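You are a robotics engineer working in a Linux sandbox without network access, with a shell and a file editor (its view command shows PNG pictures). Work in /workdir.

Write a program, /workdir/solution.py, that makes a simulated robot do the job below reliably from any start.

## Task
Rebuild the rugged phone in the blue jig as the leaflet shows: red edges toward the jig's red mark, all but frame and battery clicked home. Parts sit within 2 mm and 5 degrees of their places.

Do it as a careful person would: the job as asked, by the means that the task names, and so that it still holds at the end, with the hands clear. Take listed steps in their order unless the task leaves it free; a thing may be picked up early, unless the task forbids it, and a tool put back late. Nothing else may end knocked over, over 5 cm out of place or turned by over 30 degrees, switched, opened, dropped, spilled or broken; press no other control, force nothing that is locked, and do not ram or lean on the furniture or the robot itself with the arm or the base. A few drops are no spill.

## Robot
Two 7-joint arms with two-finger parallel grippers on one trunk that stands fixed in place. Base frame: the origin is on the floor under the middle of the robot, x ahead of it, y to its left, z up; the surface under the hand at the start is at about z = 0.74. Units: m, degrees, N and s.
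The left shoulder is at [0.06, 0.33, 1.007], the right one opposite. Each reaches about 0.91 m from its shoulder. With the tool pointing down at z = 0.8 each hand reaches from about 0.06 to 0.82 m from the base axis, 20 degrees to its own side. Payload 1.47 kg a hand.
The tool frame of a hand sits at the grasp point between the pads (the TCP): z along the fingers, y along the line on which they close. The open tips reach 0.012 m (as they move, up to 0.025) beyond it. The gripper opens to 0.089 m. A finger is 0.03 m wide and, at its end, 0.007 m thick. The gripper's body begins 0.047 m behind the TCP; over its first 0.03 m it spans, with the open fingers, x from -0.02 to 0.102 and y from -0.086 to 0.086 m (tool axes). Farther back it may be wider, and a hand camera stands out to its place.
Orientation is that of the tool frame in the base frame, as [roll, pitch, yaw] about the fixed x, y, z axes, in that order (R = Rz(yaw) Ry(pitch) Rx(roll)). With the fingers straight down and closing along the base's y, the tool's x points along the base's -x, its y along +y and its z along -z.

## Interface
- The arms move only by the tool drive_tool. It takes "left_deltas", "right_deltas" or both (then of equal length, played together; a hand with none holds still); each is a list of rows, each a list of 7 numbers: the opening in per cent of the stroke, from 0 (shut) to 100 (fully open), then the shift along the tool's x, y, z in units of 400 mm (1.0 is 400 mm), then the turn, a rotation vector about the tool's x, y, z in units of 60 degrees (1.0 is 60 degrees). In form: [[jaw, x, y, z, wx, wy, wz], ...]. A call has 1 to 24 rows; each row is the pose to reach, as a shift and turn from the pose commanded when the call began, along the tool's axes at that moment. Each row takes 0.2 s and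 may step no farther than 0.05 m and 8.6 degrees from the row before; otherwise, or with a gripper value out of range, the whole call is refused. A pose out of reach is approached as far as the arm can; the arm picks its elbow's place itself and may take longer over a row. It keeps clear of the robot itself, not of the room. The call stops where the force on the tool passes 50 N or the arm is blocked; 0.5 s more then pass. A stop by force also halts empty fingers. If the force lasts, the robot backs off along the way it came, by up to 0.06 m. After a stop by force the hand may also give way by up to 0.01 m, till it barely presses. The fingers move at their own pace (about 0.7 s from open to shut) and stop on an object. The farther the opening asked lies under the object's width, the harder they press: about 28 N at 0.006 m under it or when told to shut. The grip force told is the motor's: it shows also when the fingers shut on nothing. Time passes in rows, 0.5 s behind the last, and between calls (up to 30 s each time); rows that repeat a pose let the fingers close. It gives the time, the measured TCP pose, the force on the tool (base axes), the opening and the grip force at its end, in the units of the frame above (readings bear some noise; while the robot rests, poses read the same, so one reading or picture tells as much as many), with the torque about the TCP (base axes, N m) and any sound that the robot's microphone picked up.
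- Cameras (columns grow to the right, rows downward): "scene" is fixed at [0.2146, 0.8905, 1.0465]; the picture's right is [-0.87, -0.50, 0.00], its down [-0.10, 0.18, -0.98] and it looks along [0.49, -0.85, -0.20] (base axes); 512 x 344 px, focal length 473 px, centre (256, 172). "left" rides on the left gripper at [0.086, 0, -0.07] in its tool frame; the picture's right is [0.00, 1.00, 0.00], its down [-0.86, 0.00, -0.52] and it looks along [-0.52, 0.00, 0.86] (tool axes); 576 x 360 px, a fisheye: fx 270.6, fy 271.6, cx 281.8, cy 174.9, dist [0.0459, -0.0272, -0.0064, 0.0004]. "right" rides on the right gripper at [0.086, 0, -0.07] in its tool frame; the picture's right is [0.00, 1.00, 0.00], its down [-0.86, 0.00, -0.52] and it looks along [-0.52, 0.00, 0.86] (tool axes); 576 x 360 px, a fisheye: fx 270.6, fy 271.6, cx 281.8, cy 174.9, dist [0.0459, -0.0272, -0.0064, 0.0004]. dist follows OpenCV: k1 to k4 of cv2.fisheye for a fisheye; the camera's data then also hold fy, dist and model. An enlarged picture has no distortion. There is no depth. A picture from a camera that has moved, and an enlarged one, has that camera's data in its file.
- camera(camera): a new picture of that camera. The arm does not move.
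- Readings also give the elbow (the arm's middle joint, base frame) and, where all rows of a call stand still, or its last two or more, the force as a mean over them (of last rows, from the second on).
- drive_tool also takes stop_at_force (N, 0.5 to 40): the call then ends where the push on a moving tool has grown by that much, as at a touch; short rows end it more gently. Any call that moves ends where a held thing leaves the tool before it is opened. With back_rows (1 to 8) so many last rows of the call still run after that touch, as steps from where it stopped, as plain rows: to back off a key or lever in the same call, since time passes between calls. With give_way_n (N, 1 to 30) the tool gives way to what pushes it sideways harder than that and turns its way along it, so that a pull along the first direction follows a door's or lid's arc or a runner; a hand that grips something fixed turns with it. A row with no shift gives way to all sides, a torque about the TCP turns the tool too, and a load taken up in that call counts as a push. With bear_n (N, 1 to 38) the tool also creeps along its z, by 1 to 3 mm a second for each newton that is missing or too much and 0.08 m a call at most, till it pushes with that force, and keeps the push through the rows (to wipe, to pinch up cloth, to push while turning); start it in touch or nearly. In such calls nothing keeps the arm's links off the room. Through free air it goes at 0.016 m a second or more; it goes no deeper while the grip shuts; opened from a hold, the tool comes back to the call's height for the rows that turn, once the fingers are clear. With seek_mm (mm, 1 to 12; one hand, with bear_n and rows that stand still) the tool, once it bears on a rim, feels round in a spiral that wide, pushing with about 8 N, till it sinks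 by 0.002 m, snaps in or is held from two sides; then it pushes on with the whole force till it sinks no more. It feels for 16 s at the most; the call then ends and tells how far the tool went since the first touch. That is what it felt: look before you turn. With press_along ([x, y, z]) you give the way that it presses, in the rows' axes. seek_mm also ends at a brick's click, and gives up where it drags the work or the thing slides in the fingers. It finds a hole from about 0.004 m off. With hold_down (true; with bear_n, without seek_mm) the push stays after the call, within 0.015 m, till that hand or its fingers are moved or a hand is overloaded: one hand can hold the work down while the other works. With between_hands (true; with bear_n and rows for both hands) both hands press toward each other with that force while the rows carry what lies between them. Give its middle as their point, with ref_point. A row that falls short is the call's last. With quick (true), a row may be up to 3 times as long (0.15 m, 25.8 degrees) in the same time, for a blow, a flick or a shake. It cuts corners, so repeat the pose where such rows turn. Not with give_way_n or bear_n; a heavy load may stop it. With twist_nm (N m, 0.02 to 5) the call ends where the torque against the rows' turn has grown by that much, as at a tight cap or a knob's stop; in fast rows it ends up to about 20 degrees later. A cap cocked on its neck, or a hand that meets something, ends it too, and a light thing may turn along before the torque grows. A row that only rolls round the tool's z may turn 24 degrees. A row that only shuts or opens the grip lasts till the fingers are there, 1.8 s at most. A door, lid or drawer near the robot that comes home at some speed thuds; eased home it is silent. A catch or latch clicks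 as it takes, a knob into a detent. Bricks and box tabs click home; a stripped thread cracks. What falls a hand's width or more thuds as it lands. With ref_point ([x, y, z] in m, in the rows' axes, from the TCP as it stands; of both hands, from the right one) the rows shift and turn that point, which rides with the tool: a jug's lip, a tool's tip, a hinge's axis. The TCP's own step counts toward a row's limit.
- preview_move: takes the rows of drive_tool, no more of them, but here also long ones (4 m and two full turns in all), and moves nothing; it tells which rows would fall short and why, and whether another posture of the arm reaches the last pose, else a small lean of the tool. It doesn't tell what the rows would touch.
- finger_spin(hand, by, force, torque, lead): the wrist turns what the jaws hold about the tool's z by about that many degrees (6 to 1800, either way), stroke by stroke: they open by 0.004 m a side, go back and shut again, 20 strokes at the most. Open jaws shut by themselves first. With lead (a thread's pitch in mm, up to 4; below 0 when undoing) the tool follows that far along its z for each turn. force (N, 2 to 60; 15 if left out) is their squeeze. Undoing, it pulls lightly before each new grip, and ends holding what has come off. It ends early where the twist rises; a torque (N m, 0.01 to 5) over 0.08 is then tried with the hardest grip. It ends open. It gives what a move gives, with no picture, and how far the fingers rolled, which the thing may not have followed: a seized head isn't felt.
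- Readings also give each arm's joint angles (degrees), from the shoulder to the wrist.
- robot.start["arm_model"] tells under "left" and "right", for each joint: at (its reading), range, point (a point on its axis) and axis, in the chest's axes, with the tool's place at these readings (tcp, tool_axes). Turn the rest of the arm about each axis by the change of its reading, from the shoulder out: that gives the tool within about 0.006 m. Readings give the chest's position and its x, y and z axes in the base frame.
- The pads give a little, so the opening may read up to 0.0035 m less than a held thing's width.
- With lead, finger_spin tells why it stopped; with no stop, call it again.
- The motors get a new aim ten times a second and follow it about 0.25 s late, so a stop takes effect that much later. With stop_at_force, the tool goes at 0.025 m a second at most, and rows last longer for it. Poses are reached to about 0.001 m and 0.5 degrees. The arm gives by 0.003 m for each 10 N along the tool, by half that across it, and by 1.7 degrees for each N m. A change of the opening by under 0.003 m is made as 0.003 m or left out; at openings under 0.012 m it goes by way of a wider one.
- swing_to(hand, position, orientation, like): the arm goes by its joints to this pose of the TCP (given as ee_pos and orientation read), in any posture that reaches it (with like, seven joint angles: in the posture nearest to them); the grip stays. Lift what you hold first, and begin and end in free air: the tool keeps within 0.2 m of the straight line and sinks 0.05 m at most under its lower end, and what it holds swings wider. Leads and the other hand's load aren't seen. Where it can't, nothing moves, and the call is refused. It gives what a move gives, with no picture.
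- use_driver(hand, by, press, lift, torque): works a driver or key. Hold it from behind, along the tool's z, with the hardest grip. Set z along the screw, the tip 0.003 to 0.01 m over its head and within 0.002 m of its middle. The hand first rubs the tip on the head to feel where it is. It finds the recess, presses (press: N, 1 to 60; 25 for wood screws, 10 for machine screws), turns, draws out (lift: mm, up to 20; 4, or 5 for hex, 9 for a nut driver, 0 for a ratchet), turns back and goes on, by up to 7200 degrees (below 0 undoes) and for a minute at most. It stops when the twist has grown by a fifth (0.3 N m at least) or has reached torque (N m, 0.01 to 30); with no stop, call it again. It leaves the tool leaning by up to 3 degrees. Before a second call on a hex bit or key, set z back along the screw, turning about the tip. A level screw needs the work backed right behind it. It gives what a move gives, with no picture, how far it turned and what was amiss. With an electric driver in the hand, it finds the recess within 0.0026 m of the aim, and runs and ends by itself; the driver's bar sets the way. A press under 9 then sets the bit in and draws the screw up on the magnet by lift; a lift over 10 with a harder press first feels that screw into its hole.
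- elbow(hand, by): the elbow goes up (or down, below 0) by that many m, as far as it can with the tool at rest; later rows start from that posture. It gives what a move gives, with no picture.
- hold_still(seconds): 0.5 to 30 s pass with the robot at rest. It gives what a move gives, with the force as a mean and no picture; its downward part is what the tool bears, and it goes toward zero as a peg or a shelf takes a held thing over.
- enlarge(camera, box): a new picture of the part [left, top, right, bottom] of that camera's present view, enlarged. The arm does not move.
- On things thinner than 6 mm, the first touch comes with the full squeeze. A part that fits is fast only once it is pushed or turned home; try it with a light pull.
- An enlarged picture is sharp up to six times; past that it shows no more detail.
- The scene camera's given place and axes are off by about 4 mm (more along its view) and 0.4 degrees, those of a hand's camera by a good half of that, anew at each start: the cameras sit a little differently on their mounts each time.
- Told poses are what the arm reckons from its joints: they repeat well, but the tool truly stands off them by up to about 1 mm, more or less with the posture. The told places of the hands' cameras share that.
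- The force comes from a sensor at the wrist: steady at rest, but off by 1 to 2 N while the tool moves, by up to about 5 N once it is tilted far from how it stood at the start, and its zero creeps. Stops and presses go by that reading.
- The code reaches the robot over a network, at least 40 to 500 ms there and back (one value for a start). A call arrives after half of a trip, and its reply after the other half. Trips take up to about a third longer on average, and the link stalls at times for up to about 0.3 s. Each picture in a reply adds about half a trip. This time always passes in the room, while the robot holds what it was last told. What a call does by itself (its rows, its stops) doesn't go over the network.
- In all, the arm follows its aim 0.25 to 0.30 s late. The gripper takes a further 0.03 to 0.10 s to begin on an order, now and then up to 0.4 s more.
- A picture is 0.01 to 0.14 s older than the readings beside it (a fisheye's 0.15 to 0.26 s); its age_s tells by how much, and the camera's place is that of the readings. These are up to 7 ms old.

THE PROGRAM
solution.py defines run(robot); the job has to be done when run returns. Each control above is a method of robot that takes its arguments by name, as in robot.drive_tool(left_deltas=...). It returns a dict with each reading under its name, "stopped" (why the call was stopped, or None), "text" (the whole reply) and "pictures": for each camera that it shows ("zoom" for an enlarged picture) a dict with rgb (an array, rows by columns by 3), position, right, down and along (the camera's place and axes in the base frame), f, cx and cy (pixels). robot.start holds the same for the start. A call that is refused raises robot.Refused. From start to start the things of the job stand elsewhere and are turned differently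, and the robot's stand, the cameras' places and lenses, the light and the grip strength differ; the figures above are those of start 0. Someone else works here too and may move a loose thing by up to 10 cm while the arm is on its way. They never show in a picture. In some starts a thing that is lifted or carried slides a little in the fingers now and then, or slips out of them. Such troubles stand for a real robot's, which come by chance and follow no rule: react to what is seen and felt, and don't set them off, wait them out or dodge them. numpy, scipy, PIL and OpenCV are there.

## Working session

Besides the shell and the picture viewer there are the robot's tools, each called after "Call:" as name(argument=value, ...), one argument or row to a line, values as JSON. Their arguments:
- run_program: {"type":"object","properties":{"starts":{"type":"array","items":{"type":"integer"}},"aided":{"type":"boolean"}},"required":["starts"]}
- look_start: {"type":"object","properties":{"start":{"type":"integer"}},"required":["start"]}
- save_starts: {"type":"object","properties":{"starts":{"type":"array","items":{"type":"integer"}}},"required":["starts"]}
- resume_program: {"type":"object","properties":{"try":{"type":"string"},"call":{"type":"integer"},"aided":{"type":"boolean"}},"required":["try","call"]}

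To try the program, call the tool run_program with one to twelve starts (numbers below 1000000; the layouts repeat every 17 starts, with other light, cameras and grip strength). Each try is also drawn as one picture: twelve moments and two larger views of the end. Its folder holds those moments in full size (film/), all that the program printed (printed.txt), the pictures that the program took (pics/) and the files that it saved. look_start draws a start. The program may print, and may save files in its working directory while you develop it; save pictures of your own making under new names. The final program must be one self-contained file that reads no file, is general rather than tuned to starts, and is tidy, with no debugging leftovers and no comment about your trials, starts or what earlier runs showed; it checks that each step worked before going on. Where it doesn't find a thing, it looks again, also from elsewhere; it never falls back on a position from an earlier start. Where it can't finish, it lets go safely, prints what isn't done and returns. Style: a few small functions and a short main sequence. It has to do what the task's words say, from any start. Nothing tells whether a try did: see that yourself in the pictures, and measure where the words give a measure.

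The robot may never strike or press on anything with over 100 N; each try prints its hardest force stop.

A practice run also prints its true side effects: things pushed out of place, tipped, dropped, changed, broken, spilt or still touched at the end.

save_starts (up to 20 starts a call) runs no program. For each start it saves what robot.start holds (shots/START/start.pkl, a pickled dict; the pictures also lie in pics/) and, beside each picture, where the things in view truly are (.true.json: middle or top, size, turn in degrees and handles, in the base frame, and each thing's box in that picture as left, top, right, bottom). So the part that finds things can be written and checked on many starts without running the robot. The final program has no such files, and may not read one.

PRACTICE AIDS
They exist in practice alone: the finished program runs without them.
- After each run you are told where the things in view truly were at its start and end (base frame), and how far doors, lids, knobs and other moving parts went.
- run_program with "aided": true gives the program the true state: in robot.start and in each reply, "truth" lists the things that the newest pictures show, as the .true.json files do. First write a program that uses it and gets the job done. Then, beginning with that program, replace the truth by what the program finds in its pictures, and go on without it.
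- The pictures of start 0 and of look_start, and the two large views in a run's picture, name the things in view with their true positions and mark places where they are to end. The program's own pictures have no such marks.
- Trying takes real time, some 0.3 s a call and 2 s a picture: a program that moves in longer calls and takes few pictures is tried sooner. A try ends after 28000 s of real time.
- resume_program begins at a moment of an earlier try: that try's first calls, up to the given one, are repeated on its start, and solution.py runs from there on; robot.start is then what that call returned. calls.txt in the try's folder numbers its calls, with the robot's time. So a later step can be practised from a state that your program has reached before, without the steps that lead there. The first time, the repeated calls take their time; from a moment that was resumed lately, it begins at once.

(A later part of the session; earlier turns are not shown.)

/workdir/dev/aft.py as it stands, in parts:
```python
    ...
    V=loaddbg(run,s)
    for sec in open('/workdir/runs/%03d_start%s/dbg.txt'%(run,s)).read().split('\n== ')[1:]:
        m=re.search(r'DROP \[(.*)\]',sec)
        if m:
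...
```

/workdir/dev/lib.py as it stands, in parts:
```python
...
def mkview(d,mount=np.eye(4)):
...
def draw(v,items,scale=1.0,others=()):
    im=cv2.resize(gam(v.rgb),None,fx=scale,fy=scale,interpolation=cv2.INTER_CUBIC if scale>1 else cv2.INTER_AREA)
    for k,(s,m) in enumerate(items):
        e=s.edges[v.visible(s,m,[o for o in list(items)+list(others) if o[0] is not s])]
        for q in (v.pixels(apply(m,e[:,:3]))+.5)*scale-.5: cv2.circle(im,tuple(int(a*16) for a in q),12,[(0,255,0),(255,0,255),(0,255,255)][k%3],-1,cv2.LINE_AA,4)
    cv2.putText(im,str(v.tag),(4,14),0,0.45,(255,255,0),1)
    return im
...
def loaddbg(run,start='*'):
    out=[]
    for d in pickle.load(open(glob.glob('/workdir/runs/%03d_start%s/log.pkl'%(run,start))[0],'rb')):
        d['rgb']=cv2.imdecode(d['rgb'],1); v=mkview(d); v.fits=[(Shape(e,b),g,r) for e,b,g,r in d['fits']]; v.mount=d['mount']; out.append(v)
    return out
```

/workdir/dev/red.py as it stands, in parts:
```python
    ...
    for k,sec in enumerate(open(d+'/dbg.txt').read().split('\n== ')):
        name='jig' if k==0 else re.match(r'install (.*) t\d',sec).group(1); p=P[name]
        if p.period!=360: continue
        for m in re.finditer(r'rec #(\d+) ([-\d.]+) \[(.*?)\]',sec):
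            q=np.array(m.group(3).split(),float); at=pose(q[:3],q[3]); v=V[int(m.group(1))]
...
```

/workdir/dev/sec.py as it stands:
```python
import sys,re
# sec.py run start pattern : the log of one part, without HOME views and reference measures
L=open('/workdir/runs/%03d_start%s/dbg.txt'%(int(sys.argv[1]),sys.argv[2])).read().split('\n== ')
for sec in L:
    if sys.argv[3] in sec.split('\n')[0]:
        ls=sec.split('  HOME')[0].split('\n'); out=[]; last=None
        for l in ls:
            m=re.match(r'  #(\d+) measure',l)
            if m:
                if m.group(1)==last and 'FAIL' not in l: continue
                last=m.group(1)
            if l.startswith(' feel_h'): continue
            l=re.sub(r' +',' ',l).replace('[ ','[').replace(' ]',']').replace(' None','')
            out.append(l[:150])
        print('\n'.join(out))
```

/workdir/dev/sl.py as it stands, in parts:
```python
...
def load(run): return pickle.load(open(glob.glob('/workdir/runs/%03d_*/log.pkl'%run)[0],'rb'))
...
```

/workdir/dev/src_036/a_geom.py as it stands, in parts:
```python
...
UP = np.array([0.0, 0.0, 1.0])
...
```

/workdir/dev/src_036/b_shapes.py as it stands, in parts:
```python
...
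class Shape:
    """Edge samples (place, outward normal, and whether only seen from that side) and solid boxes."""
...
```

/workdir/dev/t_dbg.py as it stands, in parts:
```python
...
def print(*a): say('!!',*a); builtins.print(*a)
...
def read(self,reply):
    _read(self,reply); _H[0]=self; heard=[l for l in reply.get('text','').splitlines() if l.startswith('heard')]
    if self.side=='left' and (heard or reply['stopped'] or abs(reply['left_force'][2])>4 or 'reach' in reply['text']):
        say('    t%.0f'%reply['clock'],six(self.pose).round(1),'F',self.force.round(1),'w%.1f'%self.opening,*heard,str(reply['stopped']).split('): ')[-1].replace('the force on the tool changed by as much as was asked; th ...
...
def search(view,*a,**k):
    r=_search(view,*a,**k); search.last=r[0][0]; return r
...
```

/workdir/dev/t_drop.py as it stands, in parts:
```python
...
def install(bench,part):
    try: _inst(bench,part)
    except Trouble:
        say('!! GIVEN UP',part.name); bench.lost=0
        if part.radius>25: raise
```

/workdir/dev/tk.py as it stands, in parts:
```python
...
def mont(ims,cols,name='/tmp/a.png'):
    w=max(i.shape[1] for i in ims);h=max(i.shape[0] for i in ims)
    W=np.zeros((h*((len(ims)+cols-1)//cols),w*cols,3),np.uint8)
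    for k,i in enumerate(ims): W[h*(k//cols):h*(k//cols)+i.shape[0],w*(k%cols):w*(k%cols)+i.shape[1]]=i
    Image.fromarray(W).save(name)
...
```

Call:
run_program(
  starts=[13,0,3,16],
  aided=true,
)

```text
start 13: the program ran to its end; ended at 3810 s after 1902 calls; force stops 0; side effects: none; picture: runs/037_start13/film.png
truly, at the start (base frame, m): screen frame middle [0.636, 0.182, 0.744], turned -93.0 degrees; thick battery middle [0.616, 0.034, 0.755], turned -89.0 degrees; logic board middle [0.441, 0.03, 0.753], turned -89.0 degrees; charging board middle [0.526, 0.032, 0.753], turned -89.0 degrees; main camera middle [0.491, 0.395, 0.754], turned -83.0 degrees; wide camera middle [0.497, 0.344, 0.754], turned -83.0 degrees; earpiece middle [0.546, 0.403, 0.754], turned -83.0 degrees; large shield middle [0.553, 0.351, 0.753], turned -83.0 degrees; small shield middle [0.602, 0.41, 0.753], turned -83.0 degrees; loudspeaker middle [0.609, 0.358, 0.754], turned -83.0 degrees; vibration motor middle [0.657, 0.417, 0.754], turned -83.0 degrees; back shell middle [0.732, 0.2, 0.747], turned -92.0 degrees; lens cover middle [0.664, 0.365, 0.753], turned -83.0 degrees; finger sensor middle [0.713, 0.424, 0.753], turned -83.0 degrees; card hatch middle [0.72, 0.372, 0.753], turned -83.0 degrees; microscope head middle [0.564, -0.085, 0.8], turned -90.0 degrees
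truly, at the end (base frame, m): screen frame middle [0.525, 0.21, 0.756], turned -90.0 degrees; thick battery middle [0.525, 0.2, 0.762], turned -90.0 degrees; logic board middle [0.524, 0.254, 0.761], turned -90.0 degrees; charging board middle [0.524, 0.155, 0.761], turned -90.0 degrees; main camera middle [0.538, 0.267, 0.765], turned -1.0 degrees; wide camera middle [0.522, 0.267, 0.765], turned 180.0 degrees; earpiece middle [0.507, 0.336, 0.747], turned 130.0 degrees; large shield middle [0.535, 0.242, 0.764], turned -90.0 degrees; small shield middle [0.509, 0.242, 0.764], turned -90.0 degrees; loudspeaker middle [0.535, 0.155, 0.765], turned -90.0 degrees; back shell middle [0.524, 0.21, 0.765], turned -90.0 degrees; lens cover middle [0.53, 0.267, 0.774], turned -90.0 degrees; finger sensor middle [0.524, 0.236, 0.774], turned -107.0 degrees; card hatch middle [0.525, 0.164, 0.774], turned -90.0 degrees; screw pot middle [0.506, 0.497, 0.752], turned -90.0 degrees; eyepiece middle [0.34, -0.274, 0.765], turned -90.0 degrees
screen frame: it was not gripped
screen frame: it was not gripped
screen frame: the fingers met something
screen frame: the fingers met something
screen frame: the fingers met something
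screen frame: the fingers met something
screen frame: the fingers met something
screen frame: the fingers met something
logic board: it lies beside its seat
charging board: it is not where it was seen
earpiece: the fingers met something
earpiece: the fingers met something
earpiece: the fingers met something
earpiece: the fingers met something
earpiece: the fingers met something
earpiece: the fingers met something
earpiece: the fingers met something
earpiece: the fingers met something
earpiece: the fingers met something
earpiece: the fingers met something
earpiece: the fingers met something
main camera: it was not gripped
large shield: it was not gripped
small shield: it was not gripped
small shield: the fingers met something
small shield: the fingers met something
loudspeaker: the fingers met something
loudspeaker: the fingers met something
thick battery: it was not gripped
back shell: the fingers met something
lens cover: the fingers met something
lens cover: it was not gripped
finger sensor: the fingers met something
finger sensor: the fingers met something
finger sensor: the fingers met something
finger sensor: the fingers met something
finger sensor: the fingers met something
card hatch: it is not where it was seen
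card hatch: it is not where it was seen
card hatch: the fingers met something
card hatch: the fingers met something
card hatch: it is not where it was seen

start 0: the program ran to its end; ended at 2959 s after 1571 calls; force stops 0; side effects: none; picture: runs/037_start0/film.png
truly, at the start (base frame, m): screen frame middle [0.678, 0.17, 0.744], turned -92.0 degrees; thick battery middle [0.71, 0.03, 0.755], turned -89.0 degrees; logic board middle [0.535, 0.027, 0.753], turned -89.0 degrees; charging board middle [0.62, 0.028, 0.753], turned -89.0 degrees; main camera middle [0.56, 0.428, 0.754], turned -97.0 degrees; wide camera middle [0.554, 0.376, 0.754], turned -97.0 degrees; earpiece middle [0.615, 0.421, 0.754], turned -97.0 degrees; large shield middle [0.609, 0.369, 0.753], turned -97.0 degrees; small shield middle [0.671, 0.414, 0.753], turned -97.0 degrees; loudspeaker middle [0.665, 0.363, 0.754], turned -97.0 degrees; vibration motor middle [0.727, 0.407, 0.754], turned -97.0 degrees; back shell middle [0.779, 0.19, 0.747], turned -95.0 degrees; lens cover middle [0.72, 0.356, 0.753], turned -97.0 degrees; finger sensor middle [0.782, 0.401, 0.753], turned -97.0 degrees; card hatch middle [0.776, 0.349, 0.753], turned -97.0 degrees; stage clip middle [0.374, -0.17, 0.759], turned 180.0 degrees
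truly, at the end (base frame, m): screen frame middle [0.575, 0.21, 0.756], turned -90.0 degrees; thick battery middle [0.574, 0.198, 0.762], turned -90.0 degrees; logic board middle [0.575, 0.254, 0.761], turned -90.0 degrees; charging board middle [0.575, 0.155, 0.761], turned -90.0 degrees; main camera middle [0.567, 0.425, 0.747], turned 110.0 degrees; wide camera middle [0.551, 0.304, 0.745], turned 121.0 degrees; earpiece middle [0.56, 0.33, 0.743], turned -93.0 degrees; large shield middle [0.586, 0.242, 0.764], turned -90.0 degrees; small shield middle [0.56, 0.242, 0.764], turned -90.0 degrees; loudspeaker middle [0.586, 0.155, 0.765], turned -90.0 degrees; back shell middle [0.586, 0.21, 0.769], turned -90.0 degrees; lens cover middle [0.725, 0.363, 0.753], turned -99.0 degrees; finger sensor middle [0.789, 0.405, 0.753], turned -99.0 degrees; card hatch middle [0.78, 0.354, 0.753], turned -99.0 degrees; eyepiece middle [0.39, -0.274, 0.765], turned -90.0 degrees; eyepiece middle [0.39, -0.334, 0.765], turned -90.0 degrees
wide camera: it was not found
wide camera: it was not found
wide camera: it was not found
earpiece: the fingers met something
earpiece: the fingers met something
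earpiece: the fingers met something
earpiece: the fingers met something
earpiece: it was not gripped
earpiece: the fingers met something
earpiece: it was not gripped
earpiece: it was not gripped
earpiece: the fingers met something
earpiece: the fingers met something
earpiece: the fingers met something
main camera: it was not found
main camera: it was not found
main camera: it was not found
small shield: it is not where it was seen
small shield: it was not gripped
small shield: the fingers met something
loudspeaker: the fingers met something
loudspeaker: the fingers met something
thick battery: the fingers met something
thick battery: the hand was stopped on its way
back shell: it is not where it was seen
back shell: it is not where it was seen
back shell: it is not where it was seen
back shell: it is not where it was seen
back shell: it is not where it was seen
back shell: it is not where it was seen
back shell: it is not where it was seen
back shell: the fingers met something
back shell: it was not gripped
back shell: it was not gripped
back shell: it was not gripped
Stopped: the back shell could not be fitted. Not fitted: back shell, lens cover, finger sensor, card hatch.

start 3: the program ran to its end; ended at 685 s after 295 calls; force stops 0; side effects: none; picture: runs/037_start3/film.png
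truly, at the start (base frame, m): screen frame middle [0.628, 0.201, 0.744], turned -92.0 degrees; thick battery middle [0.692, 0.048, 0.755], turned -83.0 degrees; logic board middle [0.518, 0.028, 0.753], turned -83.0 degrees; charging board middle [0.603, 0.038, 0.753], turned -83.0 degrees; main camera middle [0.484, 0.419, 0.754], turned -96.0 degrees; wide camera middle [0.479, 0.367, 0.754], turned -96.0 degrees; earpiece middle [0.54, 0.413, 0.754], turned -96.0 degrees; large shield middle [0.535, 0.362, 0.753], turned -96.0 degrees; small shield middle [0.596, 0.407, 0.753], turned -96.0 degrees; loudspeaker middle [0.59, 0.356, 0.754], turned -96.0 degrees; vibration motor middle [0.652, 0.401, 0.754], turned -96.0 degrees; back shell middle [0.721, 0.193, 0.747], turned -81.0 degrees; lens cover middle [0.646, 0.35, 0.753], turned -96.0 degrees; finger sensor middle [0.707, 0.396, 0.753], turned -96.0 degrees; card hatch middle [0.702, 0.344, 0.753], turned -96.0 degrees; microscope head middle [0.564, -0.085, 0.8], turned -90.0 degrees
truly, at the end (base frame, m): screen frame middle [0.6, 0.268, 0.746], turned -90.0 degrees; thick battery middle [0.692, 0.048, 0.755], turned -83.0 degrees; logic board middle [0.518, 0.028, 0.753], turned -83.0 degrees; charging board middle [0.603, 0.038, 0.753], turned -83.0 degrees; main camera middle [0.483, 0.426, 0.754], turned -93.0 degrees; wide camera middle [0.48, 0.374, 0.754], turned -93.0 degrees; earpiece middle [0.539, 0.423, 0.754], turned -93.0 degrees; large shield middle [0.536, 0.371, 0.753], turned -93.0 degrees; small shield middle [0.594, 0.42, 0.753], turned -93.0 degrees; loudspeaker middle [0.592, 0.368, 0.754], turned -93.0 degrees; vibration motor middle [0.65, 0.417, 0.754], turned -93.0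 degrees; back shell middle [0.721, 0.193, 0.747], turned -81.0 degrees; lens cover middle [0.647, 0.364, 0.753], turned -93.0 degrees; finger sensor middle [0.706, 0.413, 0.753], turned -93.0 degrees; card hatch middle [0.703, 0.361, 0.753], turned -93.0 degrees; screw pot middle [0.506, 0.497, 0.752], turned -90.0 degrees
screen frame: it was not gripped
screen frame: it was not gripped
screen frame: it was not gripped
screen frame: the fingers met something
screen frame: the fingers met something
screen frame: the fingers met something
screen frame: the fingers met something
screen frame: the fingers met something
screen frame: the fingers met something
screen frame: the fingers met something
screen frame: the fingers met something
Stopped: the screen frame could not be fitted. Not fitted: screen frame, logic board, charging board, wide camera, earpiece, main camera, large shield, small shield, vibration motor, loudspeaker, thick battery, back shell, lens cover, finger sensor, card hatch.

start 16: the program ran to its end; ended at 6132 s after 3195 calls; force stops 1, the hardest at 80 N; side effects: none; picture: runs/037_start16/film.png
truly, at the start (base frame, m): screen frame middle [0.388, 0.239, 0.744], turned 96.0 degrees; thick battery middle [0.631, 0.069, 0.755], turned -90.0 degrees; logic board middle [0.456, 0.069, 0.753], turned -90.0 degrees; charging board middle [0.541, 0.069, 0.753], turned -90.0 degrees; main camera middle [0.503, 0.469, 0.754], turned -92.0 degrees; wide camera middle [0.502, 0.417, 0.754], turned -92.0 degrees; earpiece middle [0.559, 0.467, 0.754], turned -92.0 degrees; large shield middle [0.558, 0.415, 0.753], turned -92.0 degrees; small shield middle [0.615, 0.465, 0.753], turned -92.0 degrees; loudspeaker middle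 [0.614, 0.413, 0.754], turned -92.0 degrees; back shell middle [0.691, 0.222, 0.747], turned -5.0 degrees; lens cover middle [0.67, 0.412, 0.753], turned -92.0 degrees; card hatch middle [0.726, 0.41, 0.753], turned -92.0 degrees; microscope head middle [0.564, -0.035, 0.8], turned -90.0 degrees; screw pot middle [0.506, 0.547, 0.752], turned -90.0 degrees; pot lid middle [0.475, 0.6, 0.744], turned -90.0 degrees
truly, at the end (base frame, m): screen frame middle [0.526, 0.26, 0.756], turned -90.0 degrees; thick battery middle [0.525, 0.248, 0.762], turned -90.0 degrees; logic board middle [0.526, 0.304, 0.761], turned -90.0 degrees; charging board middle [0.526, 0.205, 0.761], turned -90.0 degrees; main camera middle [0.539, 0.317, 0.765], turned -90.0 degrees; wide camera middle [0.488, 0.365, 0.743], turned 74.0 degrees; earpiece middle [0.508, 0.442, 0.748], turned 32.0 degrees; large shield middle [0.541, 0.295, 0.765], turned -84.0 degrees; small shield middle [0.51, 0.291, 0.764], turned 90.0 degrees; loudspeaker middle [0.537, 0.205, 0.765], turned -90.0 degrees; vibration motor middle [0.597, 0.3, 0.743], turned -83.0 degrees; back shell middle [0.546, 0.289, 0.766], turned -89.0 degrees; lens cover middle [0.67, 0.41, 0.753], turned -91.0 degrees; card hatch middle [0.726, 0.409, 0.753], turned -91.0 degrees; eyepiece middle [0.34, -0.284, 0.765], turned -90.0 degrees; eyepiece middle [0.34, -0.224, 0.765], turned -90.0 degrees
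screen frame: it did not go home
logic board: the fingers met something
logic board: it is not where it was seen
wide camera: the fingers met something
wide camera: it was not found
wide camera: it was not found
wide camera: the fingers met something
wide camera: it was not found
wide camera: it was not found
wide camera: it was not found
earpiece: it was not found
earpiece: it was not found
earpiece: it was not found
main camera: the fingers met something
large shield: it lies beside its seat
large shield: the fingers met something
large shield: the fingers met something
large shield: the hand was stopped on its way
large shield: the fingers met something
large shield: the fingers met something
large shield: it was not gripped
large shield: the fingers met something
large shield: the fingers met something
large shield: it was not gripped
large shield: the fingers met something
small shield: it did not go home
small shield: it did not go home
small shield: it did not go home
small shield: it did not go home
small shield: it did not go home
small shield: it did not go home
small shield: it did not go home
small shield: it did not go home
small shield: it did not go home
small shield: it did not go home
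small shield: it did not go home
vibration motor: it was not found
vibration motor: it was not found
vibration motor: it was not found
loudspeaker: the fingers met something
loudspeaker: the fingers met something
loudspeaker: the fingers met something
loudspeaker: the fingers met something
back shell: it was not gripped
back shell: it was not gripped
back shell: it was not gripped
back shell: it is not where it was seen
back shell: it is not where it was seen
back shell: it is not where it was seen
back shell: the fingers met something
back shell: the fingers met something
back shell: it was not gripped
back shell: it was not gripped
back shell: it was not gripped
Stopped: the back shell could not be fitted. Not fitted: back shell, lens cover, finger sensor, card hatch.
```

```bash
cd /workdir/dev; cat > fails.py <<'E'
# the first pick view after a drop, for parts that needed more than n extra attempts
from lib import *
import re,sys
run=int(sys.argv[1]); n=int(sys.argv[2]); ims=[]
for s in sys.argv[3:]:
    V=loaddbg(run,s)
    for sec in open('/workdir/runs/%03d_start%s/dbg.txt'%(run,s)).read().split('\n== ')[1:]:
        m=re.search(r'DROP \[(.*)\]',sec); k=len(re.findall(r'!! ',sec))-1
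        name=re.match(r'install (.*) t\d',sec).group(1)
        print(s,name,'fails',k,'GIVEN UP' if 'GIVEN UP' in sec else '', np.array(m.group(1).split(),float)[:3].round() if m else '')
        if m and k>=n:
            q=re.search(r'rec #(\d+) [^\n]*\n pick',sec[m.end():]) or re.search(r'rec #(\d+)',sec[m.end():])
            v=V[int(q.group(1))]; v.tag='%s: %s%s'%(s,v.tag.replace(' place',''),' X' if 'GIVEN UP' in sec else ''); ims.append(draw(v,[],0.5))
mont(ims,5)
E
python fails.py 37 3 13 0 3 16
```

```text
bash:  6821 Killed                     python fails.py 37 3 13 0 3 16
```

View /tmp/a.png

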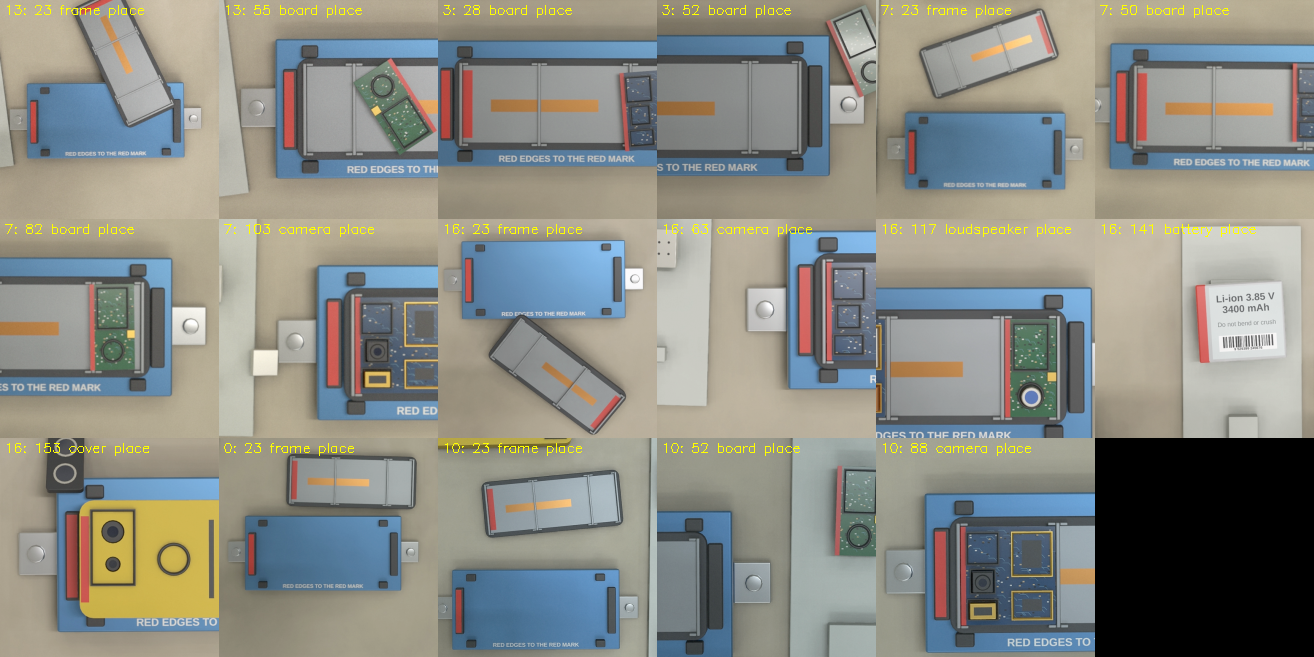

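```bash
cd /workdir/dev; cat >> lib.py <<'E'
class loaddbg:
    def __init__(self,run,start='*'): self.L=pickle.load(open(glob.glob('/workdir/runs/%03d_start%s/log.pkl'%(run,start))[0],'rb'))
    def __len__(self): return len(self.L)
    def __getitem__(self,i):
        if isinstance(i,slice): return [self[k] for k in range(*i.indices(len(self.L)))]
        d=dict(self.L[i]); d['rgb']=cv2.imdecode(d['rgb'],1); v=mkview(d); v.fits=[(Shape(e,b),g,r) for e,b,g,r in d['fits']]; v.mount=d['mount']; return v
E
python fails.py 37 3 13 0 3 16; free -m; df -h /workdir | tail -1
```

```text
13 screen frame fails 8  [ -8. -31.  -1.]
13 logic board fails 1  [-136.   68.   -8.]
13 charging board fails 1  [-55.  -0.   5.]
13 wide camera fails 0  [117.  23.  -8.]
13 earpiece fails 12 GIVEN UP [57. 17.  9.]
13 main camera fails 1  [ 57. -14.   9.]
13 large shield fails 1  [ 32. -11.   9.]
13 small shield fails 3  [188. -57.  -8.]
13 vibration motor fails 0  [-24.  -2.   5.]
13 loudspeaker fails 2  [102. -57.  -8.]
13 thick battery fails 1  [-155.  -82.   -8.]
13 back shell fails 1  [  -6. -181.   -8.]
13 lens cover fails 2  [103. -62.  -8.]
13 finger sensor fails 5  [ 96. -65.  -8.]
13 card hatch fails 5  [  5. -45.  -8.]
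0 screen frame fails 0  [-34. -90.  -8.]
0 logic board fails 0  [-2.  8.  5.]
0 charging board fails 0  [-98. -16.  -8.]
0 wide camera fails 4 GIVEN UP [68.  5.  9.]
0 earpiece fails 12 GIVEN UP [97.  2. -8.]
0 main camera fails 4 GIVEN UP [190.   3.  -8.]
0 large shield fails 0  [158. -36.  -8.]
0 small shield fails 3  [49. 61. -8.]
0 vibration motor fails 0  [ 189. -149.   -8.]
0 loudspeaker fails 2  [ 82. -64.  -8.]
0 thick battery fails 2  [-76.  65.  -8.]
0 back shell fails 13 GIVEN UP [ -8. -33.  -1.]
3 screen frame fails 13 GIVEN UP [ -3. -32.  -1.]
16 screen frame fails 1  [-6. 40. -1.]
16 logic board fails 2  [-25.  21.   5.]
16 charging board fails 0  [-149.  -11.   -8.]
16 wide camera fails 8 GIVEN UP [116.  14.  -8.]
16 earpiece fails 4 GIVEN UP [189. -28.  -8.]
16 main camera fails 1  [130.   3.  -8.]
16 large shield fails 12 GIVEN UP [ 32. -11.   9.]
16 small shield fails 12 GIVEN UP [139. -52.  -8.]
16 vibration motor fails 4 GIVEN UP [ 36. -43.  -8.]
16 loudspeaker fails 4  [ 41. -48.  -8.]
16 thick battery fails 0  [-179.  -95.   -8.]
16 back shell fails 13 GIVEN UP [-0. -0. 14.]
               total        used        free      shared  buff/cache   available
Mem:            3984         377        3355          13         472        3606
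Swap:              0           0           0
/dev/vda        252G  5.2G   77G   7% /
```

View /tmp/a.png

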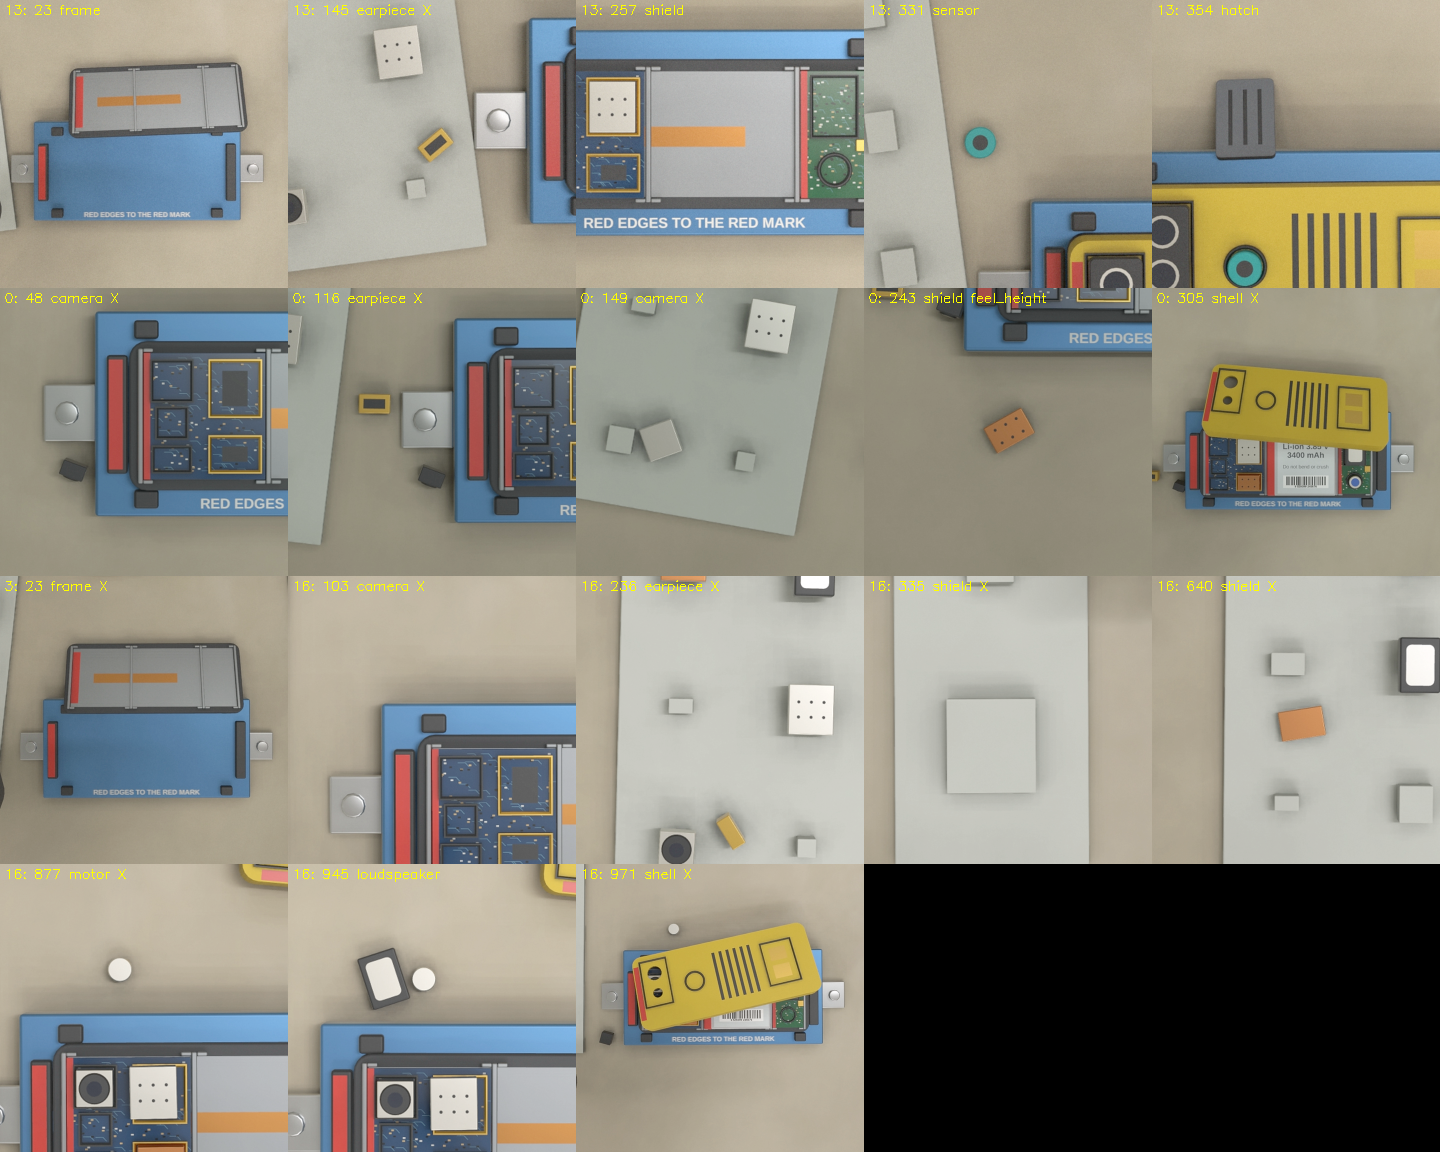

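```bash
cd /workdir/dev; f(){ python sec.py 37 $1 "$2" | sed -n '/DROP/,$p' | grep -v "^ z \|rec all" | cut -c1-125 | head -$3; echo; }; f 13 sensor 36; f 0 loudsp 22; f 13 "main cam" 14
```

```text
 DROP [96.28 -65.48 -7.96 2.52 0.02 -0.]
!! finger sensor: DROP
 rec #331 0.87 [590. 318. 745. 93.]
 pick finger sensor t3213 J [24. -10. -21. 136. -12. 23. 11.] Grip(turn=180.0, lean=0.0, shift=0.0)
 t3228 [590.1 318.6 769.7 -87.3 0.3 -0.2] F [-0.2 0.5 1.3] w0.0 touch
 #332 measure [590.91 319.12 741.1 92.64 -0.01 -0.] d [0.67 -0.86 0. 0.] 0.78 0.84
 t3234 [591.5 318.6 769.8 -87.3 0.3 -0.1] F [-0.1 0.5 1.4] w20.0 touch
!! finger sensor: the fingers met something
 rec #333 0.88 [591. 318. 741. 93.]
 pick finger sensor t3242 J [24. -10. -23. 136. -10. 23. 8.] Grip(turn=180.0, lean=0.0, shift=0.0)
 t3256 [591. 318.4 769.7 -87.1 0.1 -0.1] F [-0.3 0.5 1.2] w0.0 touch
 #334 measure [590.64 319.1 741.11 92.64 -0.02 -0.] d [0.63 -0.08 0.01 0.] 0.79 0.84
 t3262 [591.4 319.1 770.1 -87.1 0.1 -0.1] F [-1.7 0.3 6.3] w20.0 touch
!! finger sensor: the fingers met something
 rec #335 0.86 [590. 318. 741. 93.]
 loosen finger sensor t3271 J [25. -11. -24. 136. -12. 23. 10.] 0
 stage finger sensor t3271 J [25. -11. -24. 136. -12. 23. 10.]
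 pick finger sensor t3274 J [25. -40. -2. 158. -23. 35. 39.] Grip(turn=-90, lean=0.0, shift=np.float64(10.8)) True
 t3291 [601.3 319. 769.6 3. 0.1 -0.2] F [-0.2 0.5 1.6] w0.0 touch
 #337 measure [589.98 318.82 741.01 92.64 -0.02 0.] d [0.71 -0.04 0.01 0.] 0.72 0.92
 t3297 [600.7 319.6 770.1 3. 0.1 -0.2] F [0. 0.5 1.2] w20.0 touch
!! finger sensor: the fingers met something
 rec #338 0.85 [590. 318. 741. 93.]
 loosen finger sensor t3304 J [23. -11. -22. 137. -11. 23. 10.] 1
 stage finger sensor t3304 J [23. -11. -22. 137. -11. 23. 10.]
 pick finger sensor t3307 J [23. -40. 0. 159. -21. 35. 38.] Grip(turn=180, lean=0.0, shift=np.float64(-0.0)) True
 t3324 [590.6 318.5 769.9 -87.5 0.2 0.2] F [-0.3 0.4 1.4] w0.0 touch
 #340 measure [590.34 319.03 741.31 92.64 -0.02 0.] d [0.52 -0.38 0.01 0.] 0.79 0.85
 t3330 [591.1 319. 770. -87.5 0.2 0.1] F [0. 0.4 1.4] w20.0 touch
!! finger sensor: the fingers met something
 rec #341 0.89 [590. 318. 741. 93.]
 loosen finger sensor t3339 J [40. -13. -39. 136. -19. 23. 15.] 2
 drag finger sensor t3339 J [40. -13. -39. 136. -19. 23. 15.] Grip(turn=-90, lean=0.0, shift=np.float64(10.8)) [22. 0.05 -0.]
 t3352 [600.9 318.5 769.7 2.4 0.2 -0.3] F [0.2 0.4 1.4] w0.0 touch
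 t3354 [601.4 318.5 769.6 2.4 0.2 -0.3] F [-2. 0.3 6.8] w0.0
 t3356 [623.5 318.7 769.6 2.3 0.2 -0.3] F [-1.9 0.7 6.5] w0.0

 DROP [81.75 -63.52 -7.99 -5.8 0. -0.]
!! loudspeaker: DROP
 rec #257 0.85 [622. 311. 744. 66.]
 pick loudspeaker t1768 J [-20. -1. 24. 127. -4. 23. 8.] Grip(turn=-90, lean=0.0, shift=0.0)
 t1782 [622.6 310.3 770.7 -23.2 -0. -0.2] F [0.1 -0.7 0.9] w0.0 touch
 #258 measure [621.87 311.48 740.35 65.74 -0. 0.01] d [0.38 0.56 -0.05 -0.75] 0.80 0.89
 t1786 [622.5 311.1 777.1 -24.2 0.2 -0.2] F [-1.2 -0.4 5.5] w23.2
 t1787 [622.4 311.1 777.1 -24.2 0.1 -0.2] F [0.1 -0.2 1.6] w22.9 touch
!! loudspeaker: the fingers met something
 rec #259 0.85 [622. 311. 740. 65.]
 pick loudspeaker t1793 J [-23. -4. 25. 130. 1. 23. 2.] Grip(turn=-90, lean=0.0, shift=0.0)
 t1807 [622.2 310.9 770.8 -25.4 -0. -0.1] F [0.2 -0.3 1.] w0.0 touch
 #260 measure [622.37 311.28 740.44 65.67 -0. 0.01] d [0.19 -0.1 -0.06 0.96] 0.77 0.88
 t1811 [622.3 311.1 777.1 -24.4 -0.1 -0.2] F [-1.5 -0.1 4.7] w23.2
 t1812 [622.4 311.1 777.1 -24.4 -0.1 -0.2] F [0.1 -0.1 1.5] w22.9 touch
!! loudspeaker: the fingers met something
 rec #261 0.85 [622. 311. 740. 65.]
 loosen loudspeaker t1819 J [-22. -4. 24. 130. 1. 23. 2.] 0
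 stage loudspeaker t1819 J [-22. -4. 24. 130. 1. 23. 2.]
 pick loudspeaker t1822 J [-11. -34. 31. 152. 13. 28. 10.] Grip(turn=0, lean=0.0, shift=np.float64(9.3)) True
 t1838 [626.6 319.3 770.7 64.7 0.1 0.1] F [0.6 -0.4 0.7] w0.0 touch
 #263 measure [622.78 310.87 740.35 66.43 0.02 0.01] d [-0.06 -0.84 -0.05 1.79] 0.74 0.77

 DROP [57.01 -14. 9.33 0. 0.02 -0.]
!! main camera: DROP
 rec #178 0.19 [522. 268. 762. 91.]
 rec #195 0.61 [540. 323. 751. 99.]
 pick main camera t1748 J [18. -21. -17. 146. -15. 24. 12.] Grip(turn=-90, lean=0.0, shift=0.0)
 t1762 [540.1 322.7 774.9 8.3 0.1 -0.3] F [-0.7 0.2 0.5] w0.0 touch
 #196 measure [539.89 322.78 744.82 99.73 0.02 0.02] d [0.23 0.2 0.02 1.18] 0.72 0.84
 t1768 [540.4 322.2 773.4 9.5 0.1 0.2] F [-1.2 -0.6 3.] w20.8 touch
 t1771 [541.7 323. 775.2 9.6 0.2 0.2] F [-1.4 1. 5.1] w8.0
!! main camera: it was not gripped
 rec #197 0.59 [544. 319. 745. 97.]
 pick main camera t1778 J [17. -21. -16. 146. -14. 24. 12.] Grip(turn=-90, lean=0.0, shift=0.0)
 t1792 [543.2 319.4 774.3 6.6 0.2 0.4] F [-0.5 0.2 0.5] w0.0 touch
 #198 measure [544.56 319.73 744.2 95.71 0.02 0.03] d [0.78 -1.14 0. -1.04] 0.54 0.69
```

```bash
cd /workdir/dev; f(){ python sec.py 37 $1 "$2" | sed -n '/DROP/,$p' | grep -v "^ z \|rec all\|^ pick\|^ loosen" | sed 's/np.float64//g; s/ t[0-9]* J \[[^]]*\]//' | cut -c1-115 | head -$3; echo; }; f 3 frame 52; f 0 shell 40
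```

```text
 DROP [-2.71 -32.01 -0.7 -0.72 -0. 0.]
!! screen frame: DROP
 rec #23 0.68 [585. 204. 752. 90.]
 t164 [586.1 204.2 781.2 90. 0.1 0.1] F [-0.2 0.3 0.2] w0.0 touch
 #24 measure [583.89 208.68 750.34 89.46 2.61 14.15] d [4.3 1.57 -0.76 -0.7] 0.50 0.71
 t173 [584.1 208.5 774.1 89.5 -0. 0.2] F [-1.4 0.1 3.8] w53.2
!! screen frame: it was not gripped
 rec #25 0.79 [586. 206. 750. 90.]
 t196 [587.3 206.3 781.1 90.3 -0. 0.1] F [0.2 0.4 0.7] w0.0 touch
 #26 measure [581.43 210.24 751.25 90.1 -0.08 20.01] d [3.99 4.7 -1.13 -0.86] 0.53 0.99
!! screen frame: it was not gripped
 rec #27 0.78 [583. 209. 751. 89.]
 drag screen frame Grip(turn=-90, lean=0.0, shift=(0.0)) [22. 0.02 0.]
 t225 [583.3 208.8 788.6 -0.7 0.3 0.1] F [-0.4 0.2 0.4] w23.6 touch
 rec #28 0.75 [590. 211. 758. 90.]
 t248 [590.3 210.5 780.5 -89.9 -0.1 -0.1] F [-0.3 0.5 0.2] w0.0 touch
 #29 measure [587.17 211.38 749.28 90.1 0.72 21.13] d [0.78 2.18 -1.98 0.35] 0.38 0.53
 t257 [587.1 211.5 774.1 -90. -0. -0.4] F [-3.3 0.7 6.3] w53.6
!! screen frame: it was not gripped
 rec #30 0.75 [587. 211. 749. 89.]
 drag screen frame Grip(turn=180, lean=0.0, shift=(-0.0)) [22. 0.02 0.]
 t279 [588. 211.2 785.8 -90.7 0.1 0.1] F [0.9 0. 1.] w23.6 touch
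 t281 [588.2 211.4 785.7 -90.6 0.1 0.1] F [-0.7 0.4 5.5] w24.0
 rec #31 0.70 [594. 210. 755. 90.]
 t304 [594.3 210.4 777.7 89.8 0.2 0.1] F [0.2 0.1 0.3] w0.0 touch
 #32 measure [593.82 212.61 747.08 90.11 -0.1 12.41] d [2.1 -0.22 -0.5 -0.21] 0.52 0.95
 t311 [594.3 212.9 772. 90.2 0.2 0.2] F [0.2 0.4 0.7] w63.9 touch
!! screen frame: the fingers met something
 rec #33 0.75 [593. 213. 747. 89.]
 drag screen frame Grip(turn=-90, lean=0.0, shift=(0.0)) [22. 0.02 0.]
 t332 [593.3 212.5 783.1 -0.5 -0.1 0.] F [0.4 0.5 0.1] w23.6 touch
 rec #34 0.72 [597. 212. 752. 90.]
 t356 [597.2 212.5 770.4 -89.9 -0.2 -0.3] F [-0.3 0.4 0.4] w0.0 touch
 #35 measure [597.53 213.99 742.39 90.56 1.85 4.62] d [1.69 -0.16 2.18 0.94] 0.39 0.73
 t363 [598.1 214. 772. -89.5 -0.2 -0.3] F [-0.2 0.4 0.4] w64.8 touch
!! screen frame: the fingers met something
 rec #36 0.73 [596. 214. 742. 90.]
 drag screen frame Grip(turn=-90, lean=0.0, shift=(0.0)) [-0.02 22. 0.]
 t386 [596.5 213.9 772.5 -0.4 -0.3 0.] F [-0.1 0.1 0.2] w23.6 touch
 rec #37 0.74 [596. 237. 741. 90.]
 t408 [595.9 237.4 770.3 -89.5 0.2 -0.1] F [-0.2 0.5 0.1] w0.0 touch
 #38 measure [597.13 237.79 740.79 90.17 0.67 0.21] d [0.41 -0.79 0.64 -0.4] 0.67 0.99
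 t415 [597.2 238.2 772.3 -90. 0.1 -0.2] F [-0.8 0.6 1.6] w64.4 touch
!! screen frame: the fingers met something
 rec #39 0.75 [596. 238. 741. 89.]
 drag screen frame Grip(turn=180, lean=0.0, shift=(-0.0)) [-0.02 22. 0.]
 t438 [596.1 237.8 771.2 -90.7 -0.1 -0.1] F [-0.2 0.5 0.2] w24.0 touch
 t439 [596.6 237.9 771.1 -90.7 -0. -0.1] F [-2.3 0.7 6.1] w24.0
 t441 [596.3 259.5 771.1 -90.6 -0. 0.1] F [-0.4 -0.7 5.9] w24.0
 rec #40 0.76 [596. 258. 740. 90.]
 t462 [596. 257.9 770.4 -90.1 -0.2 -0.2] F [0.2 0.4 0.7] w0.0 touch
 #41 measure [597.4 258.08 740.41 90.26 0.69 0.21] d [-0.22 -1.1 0.12 0.17] 0.81 0.99

 DROP [-7.71 -32.89 -0.7 0.06 0. -0.]
!! back shell: DROP
 rec #305 0.55 [624. 202. 752. 86.]
 t2278 [624.5 202. 793.6 85.5 0.2 0.1] F [1. -0.3 1.3] w0.0 touch
 #306 measure FAILED 0.31 0.40
!! back shell: it is not where it was seen
 rec #307 0.57 [623. 201. 756. 87.]
 t2303 [623.1 200.5 793.1 86.7 0.2 0.1] F [0.7 -0.7 0.8] w0.0 touch
 #308 measure FAILED 0.31 0.39
!! back shell: it is not where it was seen
 rec #309 0.57 [622. 200. 756. 86.]
 drag back shell Grip(turn=-90, lean=0.0, shift=(0.0)) [22. 0. -0.]
 t2327 [622.1 199.4 799.8 -4.2 -0.1 0.] F [1. -0.5 1.] w23.9 touch
 t2328 [622.2 199.4 799.4 -4.2 -0. 0.] F [0.7 -0.2 4.9] w23.9
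 rec #310 0.53 [622. 200. 762. 86.]
 t2348 [622.5 199.4 793.2 86.6 0.1 0.1] F [0.8 -0.5 0.7] w0.0 touch
 #311 measure FAILED 0.30 0.40
!! back shell: it is not where it was seen
 rec #312 0.57 [622. 198. 756. 86.]
 drag back shell Grip(turn=0, lean=0.0, shift=(0.0)) [22. 0. -0.]
 t2371 [622.7 197.8 801.1 85.5 -0.1 0.1] F [0.9 -0.7 0.6] w23.9 touch
 rec #313 0.52 [624. 199. 763. 86.]
 rec #330 0.53 [620. 199. 740. 85.]
 t2449 [623.4 198.4 792.6 86.3 -0.1 0.2] F [0.9 -0.3 0.4] w0.0 touch
 #331 measure FAILED 0.26 0.33
!! back shell: it is not where it was seen
 rec #332 0.64 [613. 199. 755. 84.]
 drag back shell Grip(turn=-90, lean=0.0, shift=(0.0)) [22. 0. -0.]
 t2473 [613.6 199.1 800.7 -6.1 0.2 -0.2] F [1.3 -0.5 1.1] w23.9 touch
 t2474 [613.3 198.8 800.4 -6.1 0.2 -0.3] F [0.3 0.1 4.8] w23.9
 rec #333 0.53 [621. 200. 762. 86.]
 rec #350 0.54 [618. 199. 740. 85.]
 t2551 [620.8 199.9 793.1 86.4 0.2 0.1] F [1.4 -0.2 0.7] w0.0 touch
 #351 measure FAILED 0.24 0.34
!! back shell: it is not where it was seen
 rec #352 0.58 [623. 197. 756. 87.]
 drag back shell Grip(turn=-90, lean=0.0, shift=(0.0)) [-0. 22. -0.]
 t2575 [624. 197.4 799.6 -3.1 0.1 -0.] F [1. -0.4 0.8] w23.9 touch
 rec #353 0.53 [622. 209. 761. 88.]
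 t2597 [622.3 208.5 792.4 -92.1 -0. 0.1] F [1.2 -0.4 0.4] w0.0 touch
```

```bash
cd /workdir/dev; grep -n -B7 -A3 "passed its limit" ../runs/037_start16/dbg.txt | sed 's/np.float64//g; s/  */ /g' | cut -c1-170; python sec.py 37 16 "large sh" | sed -n '/DROP/,$p' | grep -v "^ z \|rec all\|^ loosen\|^ stage" | sed 's/np.float64//g; s/ t[0-9]* J \[[^]]*\]//' | cut -c1-115 | head -42;  python sec.py 37 0 "battery" | sed -n '/DROP/,$p' | grep -v "^ z \|rec all\|^ loosen\|^ stage" | sed 's/np.float64//g; s/ t[0-9]* J \[[^]]*\]//' | cut -c1-115 | head -16
```

```text
471- feel_height large shield t2226 J [ 1. -47. 13. 162. 6. 33. 9.]
472- t2242 [526.2 153.7 770.2 90. -0.2 0.1] F [0. 0. 1.] w0.0 touch
473- z 741.90
474- #411 measure FAILED 0.28 0.35
475- t2249 [526.2 152.9 767.5 90. -0.1 0.2] F [-1.1 -0.5 1. ] w25.2 touch
476- t2253 [525.3 152.9 767.7 90. -0.4 0.5] F [ 6.4 -4.9 -22.5] w21.2 None
477- held [ 8.18 0. -25.76 -90. -0. 0. ] w21.2
478: t2254 [526.2 152.7 771.3 89.9 -1.4 0.5] F [ 0.1 -0.4 1.3] w11.2 the force on the tool passed its limit at 80 N (the readings are from 
479-!! large shield: the hand was stopped on its way
480- rec #412 0.50 [526. 161. 744. -0.]
481- rec all 0.50 [527. 161. 751. 0.] | 0.48 [545. 69. 751. 90.] | 0.46 [614. 410. 751. 90.] | 0.37 [527. 358. 751. 180.] | 0.36 [462. 77. 751. 0.]
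 DROP [32. -11. 9.31 0. 0.02 -0.]
!! large shield: DROP
 rec #314 0.40 [537. 308. 762. 93.]
 rec #331 0.52 [527. 161. 751. -0.]
 rec #332 0.47 [547. 71. 751. -0.]
 rec #333 0.47 [614. 412. 751. 90.]
 rec #334 0.45 [527. 359. 751. 180.]
 rec #335 0.40 [462. 62. 751. -0.]
 pick large shield Grip(turn=180.0, lean=0.0, shift=0.0)
 t1882 [537.4 307.3 796.2 -86.9 0.2 -0.1] F [0.1 -0.7 1.1] w0.0 touch
 #336 measure [537.68 304.13 767.94 96.52 0.04 0.01] d [-3.58 -0.85 0.04 3.57] 0.42 0.58
 held [-0.6 0. -26.26 -180. -0. 0.] w20.0
 place large shield
 #337 measure FAILED 0.27 0.37
 miss 0.39 [0.17 -0.35 9.27 -0.03 -0.32 0.]
 t1901 [535.5 291.5 793.6 -89.9 0.3 -0.] F [-0.2 -0.6 0.3] w20.0 touch
 #338 measure [536.21 287.49 767.34 90.36 -0.33 -0.03] d [-4.48 -0.71 -0.02 0.26] 0.35 0.58
 miss 4.29 [-4.17 -0.83 5.29 0.19 -0.39 -0.01]
 t1906 [535.5 296.2 793.5 -90.3 0.3 0.1] F [0.5 -0.8 1.3] w20.0 touch
 #339 measure [535.64 287.98 767.24 90.06 -0.35 -0.15] d [-4.2 0.59 -0.02 0.11] 0.30 0.40
 miss 3.91 [-3.87 -0.46 5.18 -0.08 -0.41 -0.14]
 t1911 [535.2 300.2 793.4 -90.4 0.3 0.1] F [-0.1 -0.9 0.4] w20.0 touch
 #340 measure [535.95 288.28 767.15 90. -0.35 -0.18] d [-3.7 -0.62 -0.02 0.04] 0.26 0.45
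 miss 3.76 [-3.64 -0.76 5.1 -0.22 -0.41 -0.18]
 t1916 [534.6 303.9 794.1 -90.3 0.3 0.1] F [0.7 -0.5 1.2] w20.0 touch
 #341 measure FAILED 0.20 0.36
 miss 0.23 [0.11 -0.18 5.96 -0.12 -0.35 -0.19]
 press large shield
 #342 measure [535.21 288.19 763.07 90.28 -0.02 -0.01] d [-3.67 -0.01 -0.02 0.07] 0.44 0.56
 miss 3.87 [-3.86 0.1 1.06 0.04 -0.04 -0.02]
!! large shield: it lies beside its seat
 rec #343 0.31 [534. 304. 763. 90.]
 rec #360 0.51 [527. 161. 751. -0.]
 rec #361 0.47 [614. 411. 751. 90.]
 rec #362 0.46 [547. 71. 751. -0.]
 rec #363 0.41 [527. 359. 751. -0.]
 pick large shield Grip(turn=0.0, lean=0.0, shift=0.0)
 t2025 [525.8 160.6 770.1 -0.1 -0. -0.] F [0.2 -0.6 0.8] w0.0 touch
 #364 measure [528.48 161.69 741.74 0.12 -0.01 0.] d [1.88 0.75 -0.06 0.17] 0.53 0.68
 t2030 [527. 160.3 781.6 0.1 -0.1 0.6] F [-9.4 2. 17.5] w27.6
 t2032 [528.3 161. 781.9 0.2 -0.2 0.3] F [-0.6 -0.2 2.9] w27.2 touch
!! large shield: the fingers met something
 DROP [-76.31 64.87 -8.01 0.38 0. -0.]
!! thick battery: DROP
 rec #272 0.80 [504. 123. 744. 89.]
 pick thick battery Grip(turn=0.0, lean=0.0, shift=0.0)
 t1982 [505. 122.7 773.2 88.5 0.2 0.1] F [0.9 -0.2 0.5] w0.0 touch
 #273 measure [505.01 122.05 740.17 87.51 -0.04 0.01] d [-0.44 -0.66 0.07 -1.13] 0.81 0.98
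 t1988 [505.5 122.5 773.6 87.5 0.2 0.] F [0.5 -0.3 1.1] w57.3 touch
!! thick battery: the fingers met something
 rec #274 0.89 [504. 122. 740. 88.]
 pick thick battery Grip(turn=270, lean=0.0, shift=(-0.0)) True
 t2013 [505.1 122.4 773.2 -1.8 -0.1 0.] F [0.4 -0.1 0.8] w0.0 touch
 #276 measure [505.91 121.33 740.75 87.59 0.1 0.2] d [-0.68 -1.75 0.65 -0.72] 0.67 0.76
 held [-0.23 0. -21.55 90. -0. 0.] w56.1
 t2025 [424.5 180.6 799. -1.8 0.2 -0.2] F [0.9 -0.5 0.6] w48.4 the held thing left the tool; the commanded pose is 
!! thick battery: the hand was stopped on its way
 rec #277 0.81 [453. 162. 744. 84.]
```

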